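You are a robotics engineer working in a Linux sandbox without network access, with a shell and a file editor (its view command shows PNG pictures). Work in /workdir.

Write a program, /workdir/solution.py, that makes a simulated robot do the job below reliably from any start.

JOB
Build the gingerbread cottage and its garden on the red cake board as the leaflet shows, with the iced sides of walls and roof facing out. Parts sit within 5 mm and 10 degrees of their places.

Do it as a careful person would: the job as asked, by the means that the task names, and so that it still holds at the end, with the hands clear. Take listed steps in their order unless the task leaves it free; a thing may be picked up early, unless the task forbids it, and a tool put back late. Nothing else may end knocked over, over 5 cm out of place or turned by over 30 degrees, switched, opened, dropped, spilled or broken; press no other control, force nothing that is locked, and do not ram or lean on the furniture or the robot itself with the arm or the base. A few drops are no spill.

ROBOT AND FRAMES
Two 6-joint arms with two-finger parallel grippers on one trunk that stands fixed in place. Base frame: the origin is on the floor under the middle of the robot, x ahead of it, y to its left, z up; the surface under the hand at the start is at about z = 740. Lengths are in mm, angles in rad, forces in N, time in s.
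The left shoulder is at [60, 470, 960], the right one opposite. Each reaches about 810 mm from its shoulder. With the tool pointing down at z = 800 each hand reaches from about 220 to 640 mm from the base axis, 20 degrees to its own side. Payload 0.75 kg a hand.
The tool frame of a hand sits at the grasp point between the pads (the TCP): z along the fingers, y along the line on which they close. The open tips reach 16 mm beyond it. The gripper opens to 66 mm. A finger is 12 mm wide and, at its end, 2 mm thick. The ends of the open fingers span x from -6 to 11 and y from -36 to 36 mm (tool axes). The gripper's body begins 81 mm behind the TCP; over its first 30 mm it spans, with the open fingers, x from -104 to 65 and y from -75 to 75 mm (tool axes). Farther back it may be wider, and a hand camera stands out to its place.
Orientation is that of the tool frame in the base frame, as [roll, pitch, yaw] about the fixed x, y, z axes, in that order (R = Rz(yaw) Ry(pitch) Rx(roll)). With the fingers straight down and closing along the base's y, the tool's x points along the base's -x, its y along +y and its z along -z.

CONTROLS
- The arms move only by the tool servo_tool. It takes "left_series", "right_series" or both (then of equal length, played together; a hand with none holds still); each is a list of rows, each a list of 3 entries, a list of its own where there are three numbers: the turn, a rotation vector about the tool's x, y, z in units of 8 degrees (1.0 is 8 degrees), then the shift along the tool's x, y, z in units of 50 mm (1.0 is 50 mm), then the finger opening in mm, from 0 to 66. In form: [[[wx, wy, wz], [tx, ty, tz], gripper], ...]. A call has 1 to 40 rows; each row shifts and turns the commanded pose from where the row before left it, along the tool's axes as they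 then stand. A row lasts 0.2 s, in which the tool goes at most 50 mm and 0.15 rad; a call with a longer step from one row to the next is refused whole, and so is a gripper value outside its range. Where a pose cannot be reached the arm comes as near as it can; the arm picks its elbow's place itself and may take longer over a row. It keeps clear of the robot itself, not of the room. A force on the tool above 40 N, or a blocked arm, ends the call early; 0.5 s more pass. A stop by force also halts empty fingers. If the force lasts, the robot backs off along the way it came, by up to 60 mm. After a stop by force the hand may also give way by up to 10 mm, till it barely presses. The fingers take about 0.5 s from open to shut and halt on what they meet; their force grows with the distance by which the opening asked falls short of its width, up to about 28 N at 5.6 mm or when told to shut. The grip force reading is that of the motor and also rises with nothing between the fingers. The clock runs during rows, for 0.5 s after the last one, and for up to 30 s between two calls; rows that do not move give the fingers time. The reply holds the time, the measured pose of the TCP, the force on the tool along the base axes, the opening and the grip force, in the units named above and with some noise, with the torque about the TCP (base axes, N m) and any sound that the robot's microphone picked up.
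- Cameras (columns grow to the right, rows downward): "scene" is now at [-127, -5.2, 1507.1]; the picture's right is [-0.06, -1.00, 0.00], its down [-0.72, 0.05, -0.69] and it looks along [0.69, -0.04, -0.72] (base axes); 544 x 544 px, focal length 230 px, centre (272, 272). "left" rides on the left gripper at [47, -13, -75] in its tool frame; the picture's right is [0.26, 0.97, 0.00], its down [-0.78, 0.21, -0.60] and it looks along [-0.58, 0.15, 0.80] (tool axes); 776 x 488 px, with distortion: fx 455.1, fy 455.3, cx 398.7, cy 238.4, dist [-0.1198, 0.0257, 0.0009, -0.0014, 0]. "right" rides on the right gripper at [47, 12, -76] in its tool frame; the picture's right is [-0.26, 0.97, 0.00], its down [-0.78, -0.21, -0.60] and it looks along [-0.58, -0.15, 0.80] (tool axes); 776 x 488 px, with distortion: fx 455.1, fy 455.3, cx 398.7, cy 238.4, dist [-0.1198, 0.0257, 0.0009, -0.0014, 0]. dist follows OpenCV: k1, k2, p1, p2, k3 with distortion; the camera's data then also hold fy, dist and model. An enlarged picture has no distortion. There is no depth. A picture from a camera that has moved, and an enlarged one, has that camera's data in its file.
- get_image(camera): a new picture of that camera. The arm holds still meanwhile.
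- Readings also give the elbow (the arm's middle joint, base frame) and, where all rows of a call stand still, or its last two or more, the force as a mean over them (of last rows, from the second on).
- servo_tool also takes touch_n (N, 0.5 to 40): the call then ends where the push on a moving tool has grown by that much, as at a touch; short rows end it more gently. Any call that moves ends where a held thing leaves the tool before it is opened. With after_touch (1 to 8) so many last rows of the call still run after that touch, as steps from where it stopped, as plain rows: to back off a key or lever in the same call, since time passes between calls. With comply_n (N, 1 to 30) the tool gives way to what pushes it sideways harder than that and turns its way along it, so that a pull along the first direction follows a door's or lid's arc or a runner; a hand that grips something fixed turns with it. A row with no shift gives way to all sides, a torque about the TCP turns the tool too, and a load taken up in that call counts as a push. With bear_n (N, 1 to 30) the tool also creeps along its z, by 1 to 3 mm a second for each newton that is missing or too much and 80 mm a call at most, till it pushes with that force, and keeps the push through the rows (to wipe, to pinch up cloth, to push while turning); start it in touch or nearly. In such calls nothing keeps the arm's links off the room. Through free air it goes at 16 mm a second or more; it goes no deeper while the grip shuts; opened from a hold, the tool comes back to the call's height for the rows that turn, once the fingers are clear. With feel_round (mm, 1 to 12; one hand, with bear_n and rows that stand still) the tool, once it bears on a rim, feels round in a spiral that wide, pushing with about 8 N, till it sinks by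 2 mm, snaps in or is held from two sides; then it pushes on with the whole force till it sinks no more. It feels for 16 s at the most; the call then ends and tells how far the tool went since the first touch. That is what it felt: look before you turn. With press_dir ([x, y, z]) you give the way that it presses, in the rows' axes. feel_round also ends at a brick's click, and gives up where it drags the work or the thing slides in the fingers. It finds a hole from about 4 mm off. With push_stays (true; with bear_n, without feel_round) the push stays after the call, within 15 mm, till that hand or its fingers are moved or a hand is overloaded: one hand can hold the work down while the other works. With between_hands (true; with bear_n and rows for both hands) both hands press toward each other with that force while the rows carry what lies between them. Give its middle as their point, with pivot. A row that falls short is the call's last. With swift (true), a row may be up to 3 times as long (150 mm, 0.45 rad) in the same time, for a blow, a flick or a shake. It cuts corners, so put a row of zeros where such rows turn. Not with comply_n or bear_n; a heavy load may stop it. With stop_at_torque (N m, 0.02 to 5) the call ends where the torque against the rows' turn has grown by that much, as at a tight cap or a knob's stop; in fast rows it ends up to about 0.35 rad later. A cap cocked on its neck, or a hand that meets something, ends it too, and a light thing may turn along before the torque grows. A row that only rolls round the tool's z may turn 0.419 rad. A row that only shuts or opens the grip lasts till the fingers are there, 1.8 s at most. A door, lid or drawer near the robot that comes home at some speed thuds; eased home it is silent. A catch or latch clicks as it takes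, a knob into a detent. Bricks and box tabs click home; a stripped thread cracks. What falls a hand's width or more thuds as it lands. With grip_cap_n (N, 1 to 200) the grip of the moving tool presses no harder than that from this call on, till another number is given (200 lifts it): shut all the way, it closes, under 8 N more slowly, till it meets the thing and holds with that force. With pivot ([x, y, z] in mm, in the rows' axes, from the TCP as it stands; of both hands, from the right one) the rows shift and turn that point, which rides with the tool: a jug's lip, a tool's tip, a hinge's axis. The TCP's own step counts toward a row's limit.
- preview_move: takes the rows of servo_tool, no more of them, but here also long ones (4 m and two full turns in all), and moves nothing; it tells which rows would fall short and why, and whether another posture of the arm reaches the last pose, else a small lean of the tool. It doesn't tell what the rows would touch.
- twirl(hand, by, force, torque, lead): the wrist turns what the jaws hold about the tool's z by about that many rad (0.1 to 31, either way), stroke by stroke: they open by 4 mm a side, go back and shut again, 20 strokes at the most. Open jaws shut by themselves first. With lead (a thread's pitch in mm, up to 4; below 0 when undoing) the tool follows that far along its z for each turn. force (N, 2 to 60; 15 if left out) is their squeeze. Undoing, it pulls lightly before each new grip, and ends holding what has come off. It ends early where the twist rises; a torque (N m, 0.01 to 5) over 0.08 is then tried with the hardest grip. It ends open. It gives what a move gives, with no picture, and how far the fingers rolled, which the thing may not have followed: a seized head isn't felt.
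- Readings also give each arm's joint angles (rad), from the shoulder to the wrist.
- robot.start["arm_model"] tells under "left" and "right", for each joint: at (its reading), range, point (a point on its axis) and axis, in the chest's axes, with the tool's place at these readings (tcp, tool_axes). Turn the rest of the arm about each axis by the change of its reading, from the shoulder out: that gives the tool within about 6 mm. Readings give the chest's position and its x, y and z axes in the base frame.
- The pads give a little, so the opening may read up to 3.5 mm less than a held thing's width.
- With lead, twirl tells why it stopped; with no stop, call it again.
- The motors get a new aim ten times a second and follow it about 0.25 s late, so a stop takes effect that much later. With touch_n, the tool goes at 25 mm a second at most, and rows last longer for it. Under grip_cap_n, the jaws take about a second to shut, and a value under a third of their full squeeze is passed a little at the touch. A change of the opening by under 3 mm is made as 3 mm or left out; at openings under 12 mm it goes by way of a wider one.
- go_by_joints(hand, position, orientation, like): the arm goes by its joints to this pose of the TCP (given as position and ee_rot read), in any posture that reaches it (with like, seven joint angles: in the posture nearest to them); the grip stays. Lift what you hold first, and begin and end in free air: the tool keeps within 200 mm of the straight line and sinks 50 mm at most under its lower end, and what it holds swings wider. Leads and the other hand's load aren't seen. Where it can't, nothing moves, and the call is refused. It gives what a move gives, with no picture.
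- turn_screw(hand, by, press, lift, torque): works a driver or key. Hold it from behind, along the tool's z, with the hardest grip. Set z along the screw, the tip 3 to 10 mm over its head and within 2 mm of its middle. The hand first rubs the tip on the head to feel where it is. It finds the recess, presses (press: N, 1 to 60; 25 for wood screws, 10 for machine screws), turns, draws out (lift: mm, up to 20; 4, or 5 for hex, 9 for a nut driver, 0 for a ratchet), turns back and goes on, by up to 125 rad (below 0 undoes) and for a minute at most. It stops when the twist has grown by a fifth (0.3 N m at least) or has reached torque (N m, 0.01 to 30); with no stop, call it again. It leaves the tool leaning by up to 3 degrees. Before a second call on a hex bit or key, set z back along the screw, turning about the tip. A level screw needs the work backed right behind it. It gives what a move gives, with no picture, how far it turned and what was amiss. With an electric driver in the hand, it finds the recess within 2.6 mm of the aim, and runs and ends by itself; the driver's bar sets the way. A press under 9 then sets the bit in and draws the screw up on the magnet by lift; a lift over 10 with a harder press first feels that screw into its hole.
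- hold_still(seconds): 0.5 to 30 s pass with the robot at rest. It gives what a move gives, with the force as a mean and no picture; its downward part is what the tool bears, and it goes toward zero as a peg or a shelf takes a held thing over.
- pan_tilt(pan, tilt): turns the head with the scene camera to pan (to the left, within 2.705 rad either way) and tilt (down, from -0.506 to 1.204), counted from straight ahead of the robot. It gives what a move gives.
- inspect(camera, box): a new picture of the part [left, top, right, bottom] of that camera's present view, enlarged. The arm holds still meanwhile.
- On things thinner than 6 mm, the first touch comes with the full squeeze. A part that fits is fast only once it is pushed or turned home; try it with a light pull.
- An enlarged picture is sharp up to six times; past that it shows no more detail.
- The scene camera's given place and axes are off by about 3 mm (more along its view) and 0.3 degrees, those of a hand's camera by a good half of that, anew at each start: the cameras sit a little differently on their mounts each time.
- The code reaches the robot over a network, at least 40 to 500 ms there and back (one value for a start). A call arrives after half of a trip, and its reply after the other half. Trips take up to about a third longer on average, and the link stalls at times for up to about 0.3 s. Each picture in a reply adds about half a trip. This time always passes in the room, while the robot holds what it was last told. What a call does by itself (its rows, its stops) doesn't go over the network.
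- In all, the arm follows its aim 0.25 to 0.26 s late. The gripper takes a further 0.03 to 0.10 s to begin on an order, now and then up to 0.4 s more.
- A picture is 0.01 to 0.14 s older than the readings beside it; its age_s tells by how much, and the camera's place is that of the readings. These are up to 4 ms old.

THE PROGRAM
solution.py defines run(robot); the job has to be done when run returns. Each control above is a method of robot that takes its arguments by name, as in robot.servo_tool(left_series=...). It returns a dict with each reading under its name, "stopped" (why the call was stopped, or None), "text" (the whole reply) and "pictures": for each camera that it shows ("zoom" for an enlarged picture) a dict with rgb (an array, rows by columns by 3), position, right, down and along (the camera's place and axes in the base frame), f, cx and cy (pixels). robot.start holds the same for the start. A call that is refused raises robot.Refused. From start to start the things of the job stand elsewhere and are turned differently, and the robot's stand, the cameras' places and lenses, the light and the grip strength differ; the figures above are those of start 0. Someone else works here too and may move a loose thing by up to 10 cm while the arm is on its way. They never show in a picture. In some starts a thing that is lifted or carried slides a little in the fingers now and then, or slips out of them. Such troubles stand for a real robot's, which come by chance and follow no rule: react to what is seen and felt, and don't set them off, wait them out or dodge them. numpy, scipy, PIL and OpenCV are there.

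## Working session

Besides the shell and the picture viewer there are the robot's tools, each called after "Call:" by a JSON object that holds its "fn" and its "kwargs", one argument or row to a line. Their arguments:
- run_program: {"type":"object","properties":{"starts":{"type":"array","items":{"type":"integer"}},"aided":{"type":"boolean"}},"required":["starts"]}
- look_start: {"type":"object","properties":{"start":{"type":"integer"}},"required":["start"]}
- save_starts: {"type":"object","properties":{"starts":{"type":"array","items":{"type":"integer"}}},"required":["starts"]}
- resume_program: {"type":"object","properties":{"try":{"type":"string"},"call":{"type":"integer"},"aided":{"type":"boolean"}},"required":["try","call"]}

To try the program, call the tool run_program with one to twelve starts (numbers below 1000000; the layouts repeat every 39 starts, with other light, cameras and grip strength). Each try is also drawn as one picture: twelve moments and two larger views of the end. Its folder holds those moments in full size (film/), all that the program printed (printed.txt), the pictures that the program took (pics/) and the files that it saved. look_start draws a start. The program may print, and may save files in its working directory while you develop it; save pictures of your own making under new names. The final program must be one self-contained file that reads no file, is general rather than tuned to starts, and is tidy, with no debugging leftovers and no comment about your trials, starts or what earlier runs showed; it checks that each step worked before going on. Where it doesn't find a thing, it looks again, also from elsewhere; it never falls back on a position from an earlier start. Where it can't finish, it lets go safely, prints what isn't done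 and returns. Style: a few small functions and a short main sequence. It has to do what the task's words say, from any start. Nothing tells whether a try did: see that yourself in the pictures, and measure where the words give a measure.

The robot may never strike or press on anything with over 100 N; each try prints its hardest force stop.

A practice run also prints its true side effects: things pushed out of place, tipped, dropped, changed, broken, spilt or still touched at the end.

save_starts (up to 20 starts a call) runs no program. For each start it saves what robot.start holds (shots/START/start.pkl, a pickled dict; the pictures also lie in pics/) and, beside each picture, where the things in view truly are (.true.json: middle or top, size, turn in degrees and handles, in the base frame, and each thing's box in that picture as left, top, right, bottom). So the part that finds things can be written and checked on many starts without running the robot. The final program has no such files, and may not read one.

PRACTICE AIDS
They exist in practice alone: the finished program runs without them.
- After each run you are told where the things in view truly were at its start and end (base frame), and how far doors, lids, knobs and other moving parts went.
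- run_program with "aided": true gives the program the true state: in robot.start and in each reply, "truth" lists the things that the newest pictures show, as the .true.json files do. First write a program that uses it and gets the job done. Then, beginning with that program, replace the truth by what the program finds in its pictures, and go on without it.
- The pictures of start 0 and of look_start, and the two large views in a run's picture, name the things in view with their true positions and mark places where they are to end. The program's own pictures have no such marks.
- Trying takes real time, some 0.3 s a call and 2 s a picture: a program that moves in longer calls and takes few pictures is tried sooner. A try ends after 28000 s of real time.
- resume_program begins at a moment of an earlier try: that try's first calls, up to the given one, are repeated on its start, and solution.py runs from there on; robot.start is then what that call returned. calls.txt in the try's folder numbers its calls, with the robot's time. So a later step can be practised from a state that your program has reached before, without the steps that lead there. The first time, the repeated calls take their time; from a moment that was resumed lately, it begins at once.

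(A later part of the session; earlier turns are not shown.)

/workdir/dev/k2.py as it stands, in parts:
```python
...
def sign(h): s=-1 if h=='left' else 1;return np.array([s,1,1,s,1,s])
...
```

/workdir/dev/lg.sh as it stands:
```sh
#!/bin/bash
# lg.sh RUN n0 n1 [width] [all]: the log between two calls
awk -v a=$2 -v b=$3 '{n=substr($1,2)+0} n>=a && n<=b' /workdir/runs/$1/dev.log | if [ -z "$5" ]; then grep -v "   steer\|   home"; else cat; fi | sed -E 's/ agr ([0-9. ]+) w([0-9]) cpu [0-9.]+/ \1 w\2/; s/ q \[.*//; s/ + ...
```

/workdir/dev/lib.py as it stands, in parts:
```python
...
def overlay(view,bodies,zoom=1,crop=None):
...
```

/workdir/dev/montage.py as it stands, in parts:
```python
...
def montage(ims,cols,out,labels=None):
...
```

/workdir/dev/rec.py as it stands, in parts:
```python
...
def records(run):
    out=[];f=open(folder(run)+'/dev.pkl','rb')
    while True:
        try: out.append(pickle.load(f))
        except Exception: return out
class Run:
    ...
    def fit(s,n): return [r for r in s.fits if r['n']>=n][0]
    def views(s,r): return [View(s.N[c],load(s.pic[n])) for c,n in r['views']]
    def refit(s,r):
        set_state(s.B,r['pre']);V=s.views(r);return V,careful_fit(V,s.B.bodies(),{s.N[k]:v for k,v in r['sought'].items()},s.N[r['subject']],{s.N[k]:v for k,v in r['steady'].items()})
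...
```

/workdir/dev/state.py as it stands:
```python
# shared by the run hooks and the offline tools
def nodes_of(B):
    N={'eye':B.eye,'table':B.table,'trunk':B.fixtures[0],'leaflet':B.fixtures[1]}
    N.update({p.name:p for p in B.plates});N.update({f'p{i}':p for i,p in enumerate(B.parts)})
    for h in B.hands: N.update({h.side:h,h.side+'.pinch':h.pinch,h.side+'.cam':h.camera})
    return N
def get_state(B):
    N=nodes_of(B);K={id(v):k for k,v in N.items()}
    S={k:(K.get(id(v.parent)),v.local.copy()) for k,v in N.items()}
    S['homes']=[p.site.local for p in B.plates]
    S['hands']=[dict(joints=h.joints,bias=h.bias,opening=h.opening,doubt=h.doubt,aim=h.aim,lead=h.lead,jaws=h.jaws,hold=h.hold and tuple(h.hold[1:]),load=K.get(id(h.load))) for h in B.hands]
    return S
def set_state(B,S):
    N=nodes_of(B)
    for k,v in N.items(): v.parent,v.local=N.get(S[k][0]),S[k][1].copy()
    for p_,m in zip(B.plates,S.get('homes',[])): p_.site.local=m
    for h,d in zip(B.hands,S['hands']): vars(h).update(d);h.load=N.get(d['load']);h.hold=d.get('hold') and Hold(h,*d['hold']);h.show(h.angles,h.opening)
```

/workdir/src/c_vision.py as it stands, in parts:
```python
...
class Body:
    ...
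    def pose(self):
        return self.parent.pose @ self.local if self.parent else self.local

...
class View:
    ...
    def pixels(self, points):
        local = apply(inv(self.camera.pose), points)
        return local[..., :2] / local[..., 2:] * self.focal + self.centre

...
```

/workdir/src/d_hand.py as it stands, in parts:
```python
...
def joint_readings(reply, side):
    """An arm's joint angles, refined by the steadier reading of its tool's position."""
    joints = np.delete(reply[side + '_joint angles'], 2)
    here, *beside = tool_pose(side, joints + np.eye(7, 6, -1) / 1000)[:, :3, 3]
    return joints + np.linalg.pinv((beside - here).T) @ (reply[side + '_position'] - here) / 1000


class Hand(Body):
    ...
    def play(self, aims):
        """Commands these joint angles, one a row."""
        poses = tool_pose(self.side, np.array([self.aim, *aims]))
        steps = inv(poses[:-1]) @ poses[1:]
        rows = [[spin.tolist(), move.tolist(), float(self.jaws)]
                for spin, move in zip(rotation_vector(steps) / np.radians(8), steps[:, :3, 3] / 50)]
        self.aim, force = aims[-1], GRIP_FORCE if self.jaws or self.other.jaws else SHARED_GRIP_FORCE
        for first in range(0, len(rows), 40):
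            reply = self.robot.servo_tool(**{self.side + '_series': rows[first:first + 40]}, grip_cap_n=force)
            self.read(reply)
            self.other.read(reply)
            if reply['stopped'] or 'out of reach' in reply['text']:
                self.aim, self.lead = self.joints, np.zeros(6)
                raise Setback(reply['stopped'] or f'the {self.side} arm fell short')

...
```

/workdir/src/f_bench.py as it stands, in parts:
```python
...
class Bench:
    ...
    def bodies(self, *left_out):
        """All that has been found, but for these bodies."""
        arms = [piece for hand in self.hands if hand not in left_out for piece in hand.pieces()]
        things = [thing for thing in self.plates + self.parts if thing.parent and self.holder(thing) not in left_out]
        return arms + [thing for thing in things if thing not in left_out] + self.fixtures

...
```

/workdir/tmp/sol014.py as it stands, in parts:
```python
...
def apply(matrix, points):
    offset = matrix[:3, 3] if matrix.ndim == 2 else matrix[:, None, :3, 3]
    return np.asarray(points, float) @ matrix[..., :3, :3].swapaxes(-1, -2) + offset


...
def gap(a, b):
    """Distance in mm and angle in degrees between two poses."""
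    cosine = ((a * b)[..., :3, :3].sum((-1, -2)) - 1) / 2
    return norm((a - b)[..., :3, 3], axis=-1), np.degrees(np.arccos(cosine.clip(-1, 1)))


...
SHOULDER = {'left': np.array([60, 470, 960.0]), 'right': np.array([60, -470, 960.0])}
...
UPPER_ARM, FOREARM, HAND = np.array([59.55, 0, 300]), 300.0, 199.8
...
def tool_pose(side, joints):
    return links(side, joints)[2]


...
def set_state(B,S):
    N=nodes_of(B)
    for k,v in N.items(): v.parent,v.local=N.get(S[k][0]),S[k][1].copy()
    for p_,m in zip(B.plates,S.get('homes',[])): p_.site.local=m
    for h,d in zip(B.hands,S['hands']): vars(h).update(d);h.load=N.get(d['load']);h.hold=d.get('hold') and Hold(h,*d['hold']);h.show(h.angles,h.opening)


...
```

View /workdir/tmp/a.png

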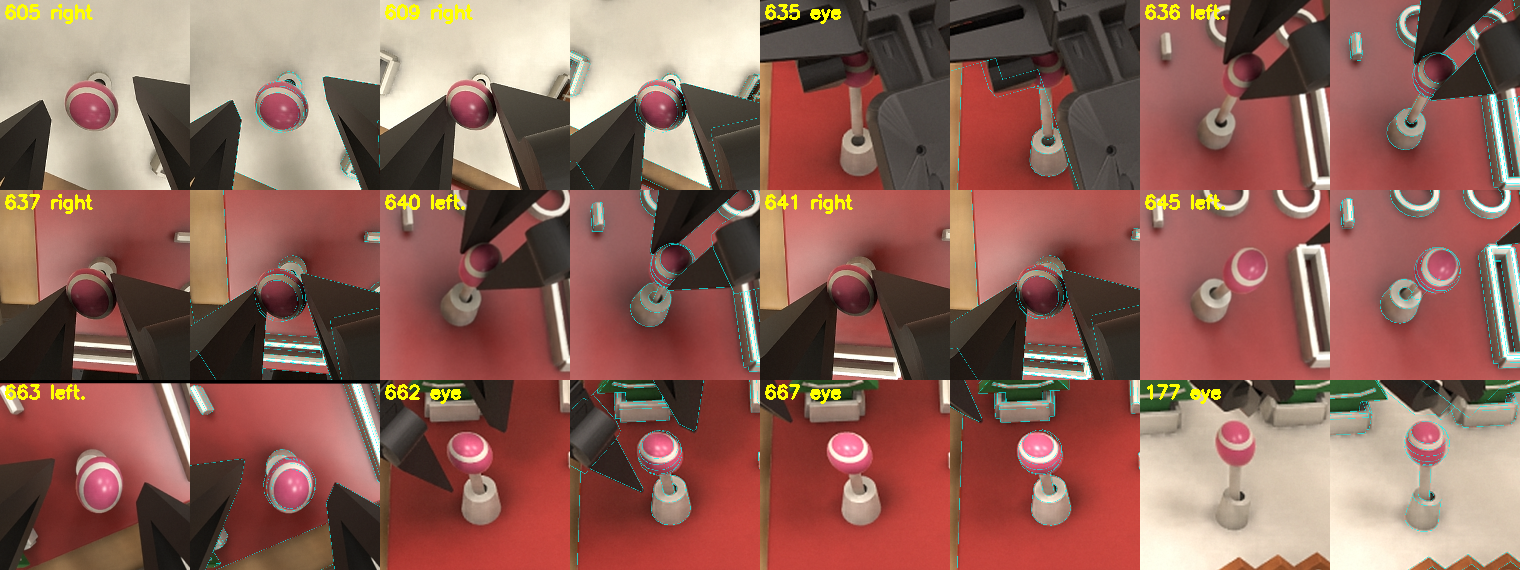

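```bash
cd /workdir && dev/lg.sh 019_start0 470 492 210 all | cut -c1-200; cat > dev/tip.py <<'EOF'
# tip.py RUN post|refit cols half n[:views]: crops round the foot of the subject
from rec import *
ims=[];labs=[];half=float(sys.argv[3]);S=int(os.environ.get('S',190));R=None
for a in sys.argv[4:]:
    if a[0]=='@': R=Run(a[1:]);continue
    n,_,sel=a.partition(':');r=R.fit(int(n))
    if sys.argv[1]=='refit': V,f=R.refit(r)
    else: set_state(R.B,r[sys.argv[1]]);V=R.views(r)
    body=R.N[r['subject']];c0=body.pose[:3,3]
    for i,(v,(c,k)) in enumerate(zip(V,r['views'])):
        if sel and str(i) not in sel: continue
        u=v.pixels(c0);h=half*v.focal/apply(inv(v.camera.pose),c0)[2]
        for z,im in ((1,v.rgb[...,::-1].copy()),(3,overlay(v,R.B.bodies(),3))):
            s=S/2/h/z;ims.append(cv2.warpAffine(im,np.array([[s,0,S/2-s*z*u[0]+(s*z-1)/2*(z==1)],[0,s,S/2-s*z*u[1]+(s*z-1)/2*(z==1)]]),(S,S),flags=cv2.INTER_CUBIC));labs.append(f'{k} {c[:5]}' if z==1 else '')
montage(ims,int(sys.argv[2]),'/workdir/tmp/a.png',labs)
EOF
grep -n "misfit" runs/019_start0/dev.log | awk -F'[][ ]+' '$2>440 && $2<605 {printf "%s:%s/%s ",$2,$6,$10}'; echo; grep "misfit" runs/019_start7/dev.log | awk -F'[][ ]+' '$2>460 && $2<535 {printf "%s:%s/%s ",$2,$6,$10}'
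```

```text
470 fit lollipop sup 0.63 0.77 0.75 0.72 w1 moved [0.2 -0.1 0.4 -0.6 0.3 -0.2] left [0. 0. 0.2 0. 0. -0. ] right [0.3 0.1 0.4 0.1 0. -0. ] right.pinch [-0. 0. 0. -0.7 -0.3 -0.1] est-true [3. 2.1 0.4] 
470 misfit h 21.2 max 21.2 aside 3.5
471 home right left [-0.2 -0.1 1.9 -0.6 0.4 0.1] calls 1
474 fit lollipop sup 0.64 0.82 0.75 0.71 w1 moved [-0.6 -0. -0.2 -0.2 0.8 -0.7] left [0.2 -0.1 -0.1 0. 0. 0. ] right [-0.2 0.1 -0.3 -0. -0. 0. ] right.pinch [-0.2 0. -0.1 -0.4 -0.8 0.6] est-true [3.3 
474 misfit h 22.0 max 22.0 aside 1.3
478 home right left [0.5 1.2 0.1 -0.5 0.8 -0.1] calls 4
481 fit lollipop sup 0.66 0.77 0.75 0.73 w1 moved [-0. -0.5 -0.2 -1. 0.1 -1.5] left [0.2 0.4 0. -0. -0.1 -0.1] right [0. 0. -0.3 -0.1 -0. -0. ] right.pinch [0.1 0.1 -0.1 -1.4 -0.2 1.1] est-true [2.9 1
481 misfit h 20.2 max 20.2 aside 0.2
481 misfit h 20.2 max 20.2 aside 0.2
482 steer right [-1.2 -1.7 -21.2 1.5 -1. -0. ] left [4.3 4.5 16.7 1.2 -1.2 0.1] calls 1
485 fit lollipop sup 0.63 0.79 0.75 0.75 w1 moved [-1.9 -1.2 0.8 -2.9 2.8 0.4] left [-0.1 -0.1 -0.2 -0. 0.1 -0.1] right [-0.9 -0.5 0.3 0. 0.3 0. ] right.pinch [0.2 -0.3 -0.5 -2.5 -2.5 -1.4] est-true [
485 misfit h 16.7 max 16.7 aside 4.2
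486 steer right [-4.6 -5.3 29.5 1.7 -1.6 -0. ] left [-5.4 -3.4 -18.3 -1.5 1.4 -0.2] calls 1
486 SETBACK ease_in the lollipop has caught on its way in
486 SETBACK the lollipop has caught on its way in
488 fit lollipop sup 0.66 0.80 0.73 w1 moved [2.3 -0.5 0.4 1.6 -6. 0.4] right [0.1 -0.6 -0.8 -0.1 0. 0.1] right.pinch [0.4 0.5 -1.1 1.6 6. 0.4] est-true [2.9 0.8 1.5] tilt 8
488 plan lollipop right cost 0.0 pad [-0.3 0.4 55.6] w 21 cpu 0.1
489 travel left to [300. 470. 1010.] z [-0. -0. -10.] left [1. -2. -0.8 -1.1 -0.2 -0.2]
489 ease_in lollipop right site
490 travel right to [400.5 -2.1 864.6] z [3. 0. -10.] left [-0.6 -1. 1.7 0.1 -0.1 0. ]
491 travel left to [509.8 178.4 1010.2] z [1. -1. -10.] left [-0.4 2.7 1.9 0.6 -0.2 1. ]
459:29.3/0.4 465:23.0/1.1 470:21.2/3.5 474:22.0/1.3 481:20.2/0.2 481:20.2/0.2 485:16.7/4.2 502:26.7/0.7 508:24.0/1.8 512:22.0/2.0 516:21.0/0.7 519:21.2/0.4 519:21.2/0.4 523:15.1/2.9 538:33.9/2.1 542:20.4/0.8 545:19.8/1.9 549:20.9/2.6 556:21.1/3.6 562:19.3/0.7 562:19.3/0.7 566:15.4/3.6 584:28.6/1.0 591:22.6/0.8 595:23.0/0.2 595:23.0/0.2 599:16.0/4.8 
475:26.7/1.0 482:25.5/1.9 489:20.1/1.6 496:20.1/1.0 502:20.3/0.5 502:20.3/0.5 506:15.7/4.1 520:26.3/0.3 524:21.8/0.5 524:21.8/0.5 528:16.0/2.4 
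```

```bash
cd /workdir && python dev/tip.py post 6 22 @019_start0 481 485 519 595 @019_start7 502 506 524 && python - <<'EOF'
import cv2
im=cv2.imread('/workdir/tmp/a.png');print(im.shape)
EOF
```

```text
(1330, 1140, 3)
```

View /workdir/tmp/a.png

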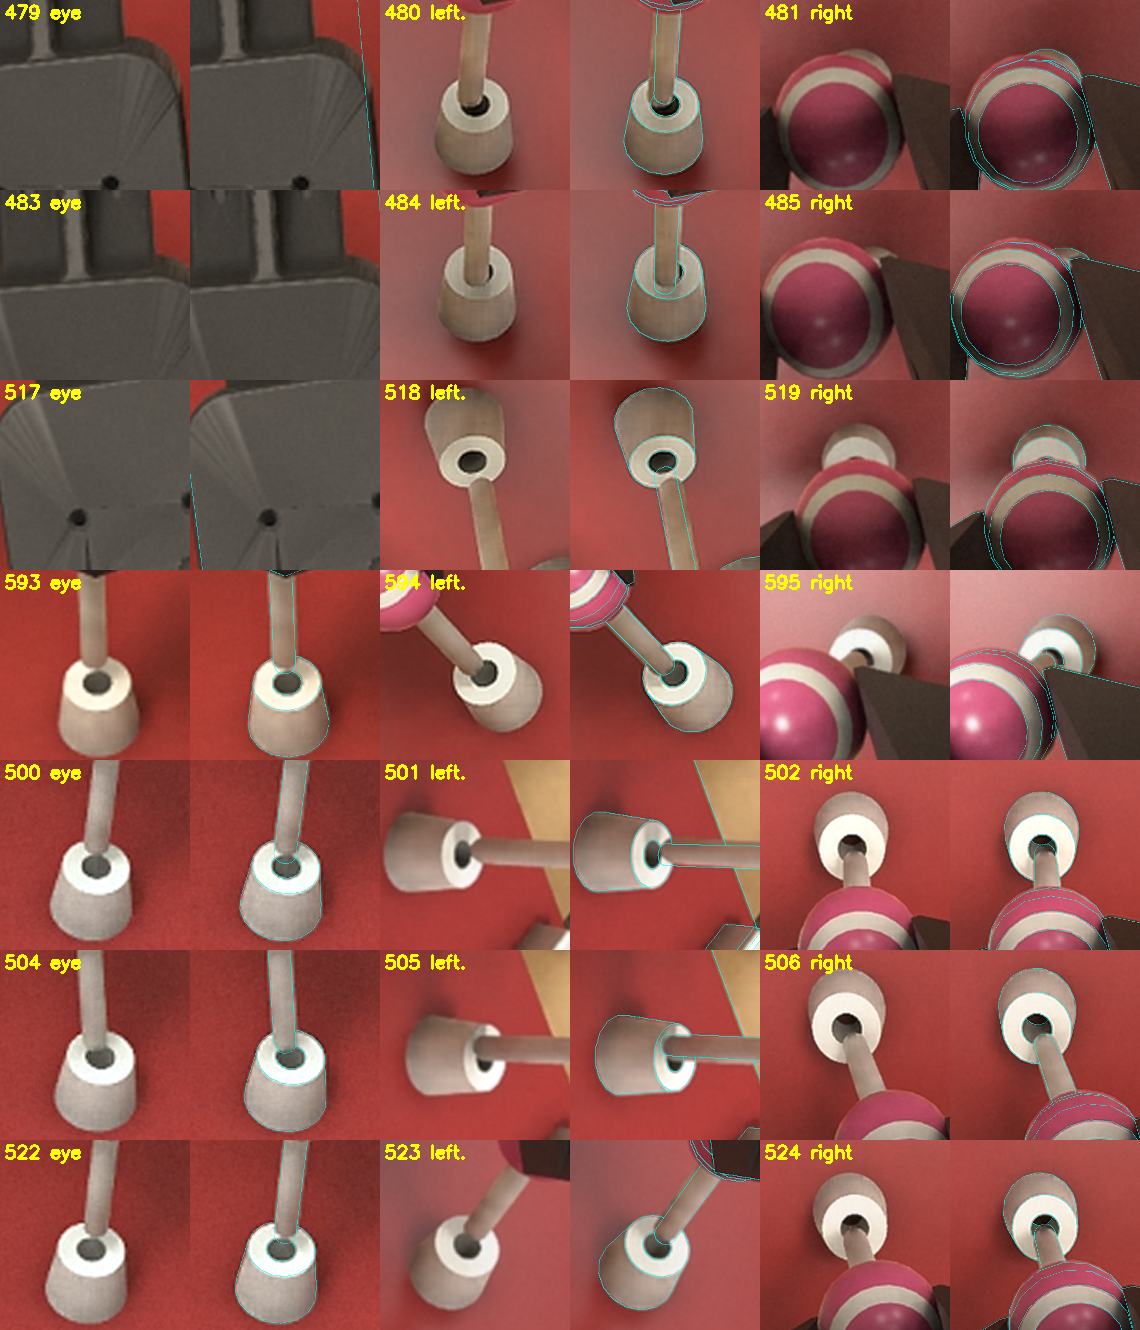

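```bash
cd /workdir/dev && cat > jr.py <<'EOF'
from rec import *
rows=[]
for d in sorted(glob.glob('/workdir/runs/019_*')):
    R=[r for r in records(d.split('/')[-1]) if r['kind']=='call' and r['aims'] is not None]
    last={}
    for r in R:
        if r['name']!='servo_tool': continue
        i='lr'.index(r['side'][0]);side=('left','right')[i];q=joint_readings(r['r'],side);a=r['aims'][i];l=r['ways'][i]
        if i in last and not r['r']['stopped']:
            q0,a0,l0=last[i];want=a-a0-(l-l0);T=tool_pose(side,q);T0=tool_pose(side,q0);W=tool_pose(side,q0+want)
            if gap(T0,W)[0]<40 and gap(T0,W)[0]>0.3 and gap(T,W)[0]<7: rows.append(np.r_[want,q-q0-want,l0,l,a-q,a0-q0,norm((apply(T,-HAND*Z)-SHOULDER[side])[:2]),int(d.split('start')[1]),i])
        last[i]=q,a,l
A=np.array(rows);pickle.dump(A,open('../tmp/jr.pkl','wb'));want,err,l0,l1,off,off0=[A[:,6*k:6*k+6]*1000 for k in range(6)]
for j in range(6):
    s=np.sign(want[:,j]);o=[]
    for nm,m in(('same',l0[:,j]*s>.9*abs(l1[:,j])),('rev',l0[:,j]*s<-.9*abs(l1[:,j]))):
        for lo,hi in((1,4),(4,10),(10,25),(25,200)):
            k=m&(abs(want[:,j])>lo)&(abs(want[:,j])<hi);e=(err[:,j]*s)[k];o.append(f'{e.mean():5.1f}±{e.std():.1f}({k.sum()})' if k.sum()>3 else '   -   ')
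        o.append('|')
    k=abs(want[:,j])<1e-6;print(j,*o,f'still {err[k,j].std():.1f}')
EOF
python jr.py
```

```text
0   0.2±1.9(44)  -0.3±2.1(70)  -1.5±3.0(32)  -0.9±1.8(16) |  -1.4±1.8(20)  -1.2±2.0(33)  -1.6±2.6(15)  -4.8±7.7(15) | still 0.5
1   1.1±2.8(49)   0.3±2.7(89)   0.9±3.8(49)   0.2±4.2(181) |  -1.1±3.0(24)  -0.5±3.5(107)  -1.6±4.3(38)  -4.4±7.2(30) | still 0.9
2    -      0.2±4.5(10)   1.3±10.3(18)  -0.2±4.4(26) |    -      0.9±5.7(15)  -0.5±8.5(18)  -5.7±9.5(37) | still 2.4
3   1.3±3.7(127)   1.2±4.7(251)   0.3±5.1(147)   0.0±7.5(69) |   0.2±3.6(194)   0.4±4.4(359)  -1.3±4.6(162)  -2.4±4.9(57) | still 2.9
4   0.7±4.3(85)   1.0±4.9(251)   0.1±5.6(65)  -1.1±5.4(118) |  -0.3±4.2(83)  -0.1±4.6(329)   0.1±6.2(103)  -3.1±5.1(117) | still 4.3
5   1.2±4.0(238)   1.6±5.6(222)   1.4±6.1(91)  -1.7±8.8(73) |   1.6±4.7(226)   1.2±5.2(237)  -0.5±6.7(87)  -0.9±5.6(49) | still 2.6
```

```bash
cd /workdir && grep -n "!!\|SETBACK\|hand_over\|plan \|shut\|let_go" runs/019_start21/dev.log | awk -F'[][ ]+' '$2>640 && $2<895' | sed -E 's/^[0-9]+://; s/ +/ /g; s/\[ /[/g' | cut -c1-140 | head -70
```

```text
[652 988s] let_go right
[665 1012s] plan purple gumdrop right cost 4.6 pad [0. 0. 11.5] w 17.5 -> pad [0. 0. 11.5] cpu 4.3
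[680 1040s] shut right 15.2
[683 1043s] plan purple gumdrop right cost 4.4 pad [0.2 -0. 12.2] w 17.5 -> pad [-0. 0. 14.] cpu 73.2
[683 1043s] hand_over purple gumdrop
[720 1126s] shut left 17.2
[720 1126s] let_go right
[724 1131s] plan purple gumdrop left cost 0.1 pad [-0.8 0.6 16.5] w 17.5 cpu 0.1
[725 1135s] !! ['stopped in row 5 (right hand): the arm was blocked (hand on the other arm); the commanded pose is now the measured one']
[725 1135s] SETBACK stopped in row 5 (right hand): the arm was blocked (hand on the other arm); the commanded pose is now the measured one
[727 1135s] plan purple gumdrop left cost 0.0 pad [0.4 0.5 17.4] w 17.5 cpu 0.1
[727 1135s] SETBACK no free way for the right arm
[729 1135s] plan purple gumdrop left cost 0.0 pad [-0.1 0.5 17.4] w 17.5 cpu 0.1
[729 1135s] SETBACK no free way for the right arm
[731 1135s] plan purple gumdrop left cost 0.0 pad [-0.3 0.6 17.6] w 17.5 cpu 0.1
[731 1135s] SETBACK no free way for the right arm
[733 1135s] plan purple gumdrop left cost 0.0 pad [-0.5 -0.6 17.8] w 17.5 cpu 0.1
[733 1135s] SETBACK no free way for the right arm
[735 1135s] plan purple gumdrop left cost 0.0 pad [-0.9 -0.5 17.7] w 17.5 cpu 0.1
[736 1182s] !! ['stopped in row 7 (right hand): the arm was blocked (hand on the other arm); the commanded pose is now the measured one']
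[736 1182s] SETBACK stopped in row 7 (right hand): the arm was blocked (hand on the other arm); the commanded pose is now the measured one
[738 1182s] plan purple gumdrop left cost 0.0 pad [-0.8 -0.7 17.9] w 17.5 cpu 0.1
[739 1186s] !! ['stopped in row 7 (right hand): the force on the tool passed its limit at 40 N (the readings are from after the stop) (hand 
[739 1186s] SETBACK stopped in row 7 (right hand): the force on the tool passed its limit at 40 N (the readings are from after the stop) (ha
[741 1186s] plan purple gumdrop left cost 0.0 pad [-1.1 -0.5 18.1] w 17.5 cpu 0.1
[742 1190s] !! ['stopped in row 7 (right hand): the arm was blocked (hand on the other arm); the commanded pose is now the measured one']
[742 1190s] SETBACK stopped in row 7 (right hand): the arm was blocked (hand on the other arm); the commanded pose is now the measured one
[744 1190s] plan purple gumdrop left cost 0.0 pad [-1.8 -0. 19.4] w 17.5 cpu 0.1
[745 1194s] !! ['stopped in row 6 (right hand): the arm was blocked (hand on the other arm); the commanded pose is now the measured one']
[745 1194s] SETBACK stopped in row 6 (right hand): the arm was blocked (hand on the other arm); the commanded pose is now the measured one
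[747 1194s] plan purple gumdrop left cost 0.0 pad [-2.2 -0. 19.3] w 17.5 cpu 0.1
[748 1198s] !! ['stopped in row 6 (right hand): the force on the tool passed its limit at 40 N (the readings are from after the stop) (hand 
[748 1198s] SETBACK stopped in row 6 (right hand): the force on the tool passed its limit at 40 N (the readings are from after the stop) (ha
[750 1198s] plan purple gumdrop left cost 0.0 pad [-2.3 0. 19.2] w 17.5 cpu 0.1
[751 1201s] !! ['stopped in row 6 (right hand): the force on the tool passed its limit at 40 N (the readings are from after the stop) (hand 
[751 1201s] SETBACK stopped in row 6 (right hand): the force on the tool passed its limit at 40 N (the readings are from after the stop) (ha
[753 1201s] plan purple gumdrop left cost 0.0 pad [-2.5 0. 19.1] w 17.5 cpu 0.1
[754 1204s] !! ['stopped in row 6 (right hand): the force on the tool passed its limit at 40 N (the readings are from after the stop) (hand 
[754 1204s] SETBACK stopped in row 6 (right hand): the force on the tool passed its limit at 40 N (the readings are from after the stop) (ha
[756 1204s] plan purple gumdrop left cost 0.0 pad [-2.5 0.1 19.1] w 17.5 cpu 0.1
[787 1253s] let_go left
[794 1258s] plan yellow gumdrop right cost 4.4 pad [0. 0. 9.] w 17.5 -> pad [0. -0. 11.5] cpu 2.4
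[812 1295s] shut right 15.5
[822 1307s] plan yellow gumdrop right cost 4.2 pad [-2.3 0.4 6.8] w 17.5 -> pad [0. 0. 11.5] cpu 2.5
[823 1324s] hand_over yellow gumdrop
[852 1372s] shut left 21.1
[854 1380s] SETBACK hand_over the fingers missed the yellow gumdrop
[854 1380s] SETBACK the fingers missed the yellow gumdrop
[856 1380s] plan yellow gumdrop right cost 4.1 pad [-0.3 -0.1 6.8] w 17.5 -> pad [-0. 0. 11.5] cpu 2.7
[857 1389s] hand_over yellow gumdrop
[889 1442s] shut left 16.2
[889 1442s] let_go right
[893 1446s] plan yellow gumdrop left cost 0.2 pad [-0.9 -0.2 12.9] w 17.5 cpu 0.1
```

```bash
cd /workdir && grep -h "!!" runs/019_start{26,7,25,34,9,0}/dev.log | grep -v "force on the tool" | cut -c1-330; dev/lg.sh 019_start26 826 845 170 all | tail -22
```

```text
[115 259s] !! ["left hand out of reach, approached as far as the arm can: row 7 (row 7: the arm would meet the robot's body; short by 30.0 mm and 0.07 rad)"]
[842 1300s] !! ["left hand out of reach, approached as far as the arm can: row 22 (row 22: the arm can't take that pose from this posture; short by 4.0 mm and 0.035 rad)"]
[852 1241s] !! ["left hand out of reach, approached as far as the arm can: row 8 (row 8: the arm can't take that pose from this posture; short by 7.0 mm and 0.017 rad)"]
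[1030 1561s] !! ["right hand out of reach, approached as far as the arm can: row 1 (row 1: the arm can't take that pose from this posture; short by 0.0 mm and 0.052 rad)"]
[204 470s] !! ['heard: thud, thud, thud']
[214 493s] !! ["right hand out of reach, approached as far as the arm can: row 7 (row 7: the arm would meet the robot's body; short by 10.0 mm and 0.07 rad)"]
826 travel left to [300. 470. 1010.] z [-0. -0. -10.] left [-3.6 -0.2 -1.5 -0.9 0.1 -0.1]
827 fit rack sup 0.75 0.92 w1 moved [-1.4 0.1 -0. -0. -0. -0. ] 
827 plate rack at [453.9 305.7] off home [-78.6 -1.1 -0.1 0.1 -0.5 -0. ]
827 drag rack
828 travel left to [318.3 282.6 822.8] z [0. 0. -10.] left [0.6 -3.7 0.2 0.4 -0.3 -0.7]
830 fit rack sup 0.74 0.91 0.77 w1 moved [-0. 0.1 -0. -0. 0. 0. ] left [-0.2 -1.2 -0.8 -0.2 0.1 -0. ] 
831 steer left [-0.1 4.8 -32.4 -0.3 0.2 0.8] left [1.8 -1.2 -0.7 -0.1 -0.3 0. ] calls 1
832 home left left [0.2 0. -0.6 0.2 0.2 0. ] calls 2
834 fit rack sup 0.65 0.88 0.75 w1 moved [0.1 0. -0. 0. 0. -0. ] left [0.1 0.5 0.9 0.1 -0.1 0. ] 
835 steer left [-0. -0.4 -22.2 -0.4 -0. -0.1] left [0.4 -0.3 -0.3 0.4 0.2 -0.1] calls 1
835 home left left [0.3 -0.2 -0.3 0.4 0.2 -0.1] calls 1
837 fit rack sup 0.63 0.89 0.72 w1 moved [0.1 0. -0. 0. 0. -0. ] left [-0. 0.7 0. 0.1 0.1 -0.1] 
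838 shut left 18.9
839 !! ['stopped in row 9 (left hand): the force on the tool passed its limit at 42 N (the readings are from after the stop); the commanded pose is now the measured one']
839 let_go left
841 steer left [3.7 -2.1 54.8 -0. -0. -0. ] left [1.9 1.5 -1.5 -0.4 -0.9 0.4] calls 1
841 SETBACK drag stopped in row 9 (left hand): the force on the tool passed its limit at 42 N (the readings are from after the stop); the commanded pose is now the measur
842 !! ["left hand out of reach, approached as far as the arm can: row 22 (row 22: the arm can't take that pose from this posture; short by 4.0 mm and 0.035 rad)"]
843 travel left to [300. 470. 1010.] z [-0. -0. -10.] left [-4. 0.8 -2.7 -0.4 0.5 -0. ]
843 END cpu 179.291635574
```

```bash
cd /workdir && dev/lg.sh 019_start21 719 727 200 all | cut -c1-170; python dev/rec.py 019_start21 post 3 0.9 720:0 727:0 741:0
```

```text
720 shut left 17.2
720 let_go right
722 steer right [-45. 5. 31.2 -0. -0. 0. ] left [20.3 -17.4 -15.7 -1.2 0.7 -2.6] calls 1
724 fit purple gumdrop sup 0.48 0.94 0.82 w1 moved [-0.9 -3.1 -1.8 -4.4 2.4 2.1] left [-0.1 -1.1 0. -0.1 -0.2 -0.1] left.pinch [-0.5 -0.1 2.7 2.6 -4.5 -1.8] est-true [-2.
724 plan purple gumdrop left cost 0.1 pad [-0.8 0.6 16.5] w 17.5 cpu 0.1
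725 !! ['stopped in row 5 (right hand): the arm was blocked (hand on the other arm); the commanded pose is now the measured one']
725 SETBACK stopped in row 5 (right hand): the arm was blocked (hand on the other arm); the commanded pose is now the measured one
727 fit purple gumdrop sup 0.59 0.95 0.86 w1 moved [0.3 0.3 -0.1 -3.6 1.3 0.1] left [0.7 0.5 0.6 0.2 0.1 0.1] left.pinch [0.4 0.1 0.7 2.1 -3.3 0.4] est-true [-2.4 1.7 0.7
727 plan purple gumdrop left cost 0.0 pad [0.4 0.5 17.4] w 17.5 cpu 0.1
727 SETBACK no free way for the right arm
```

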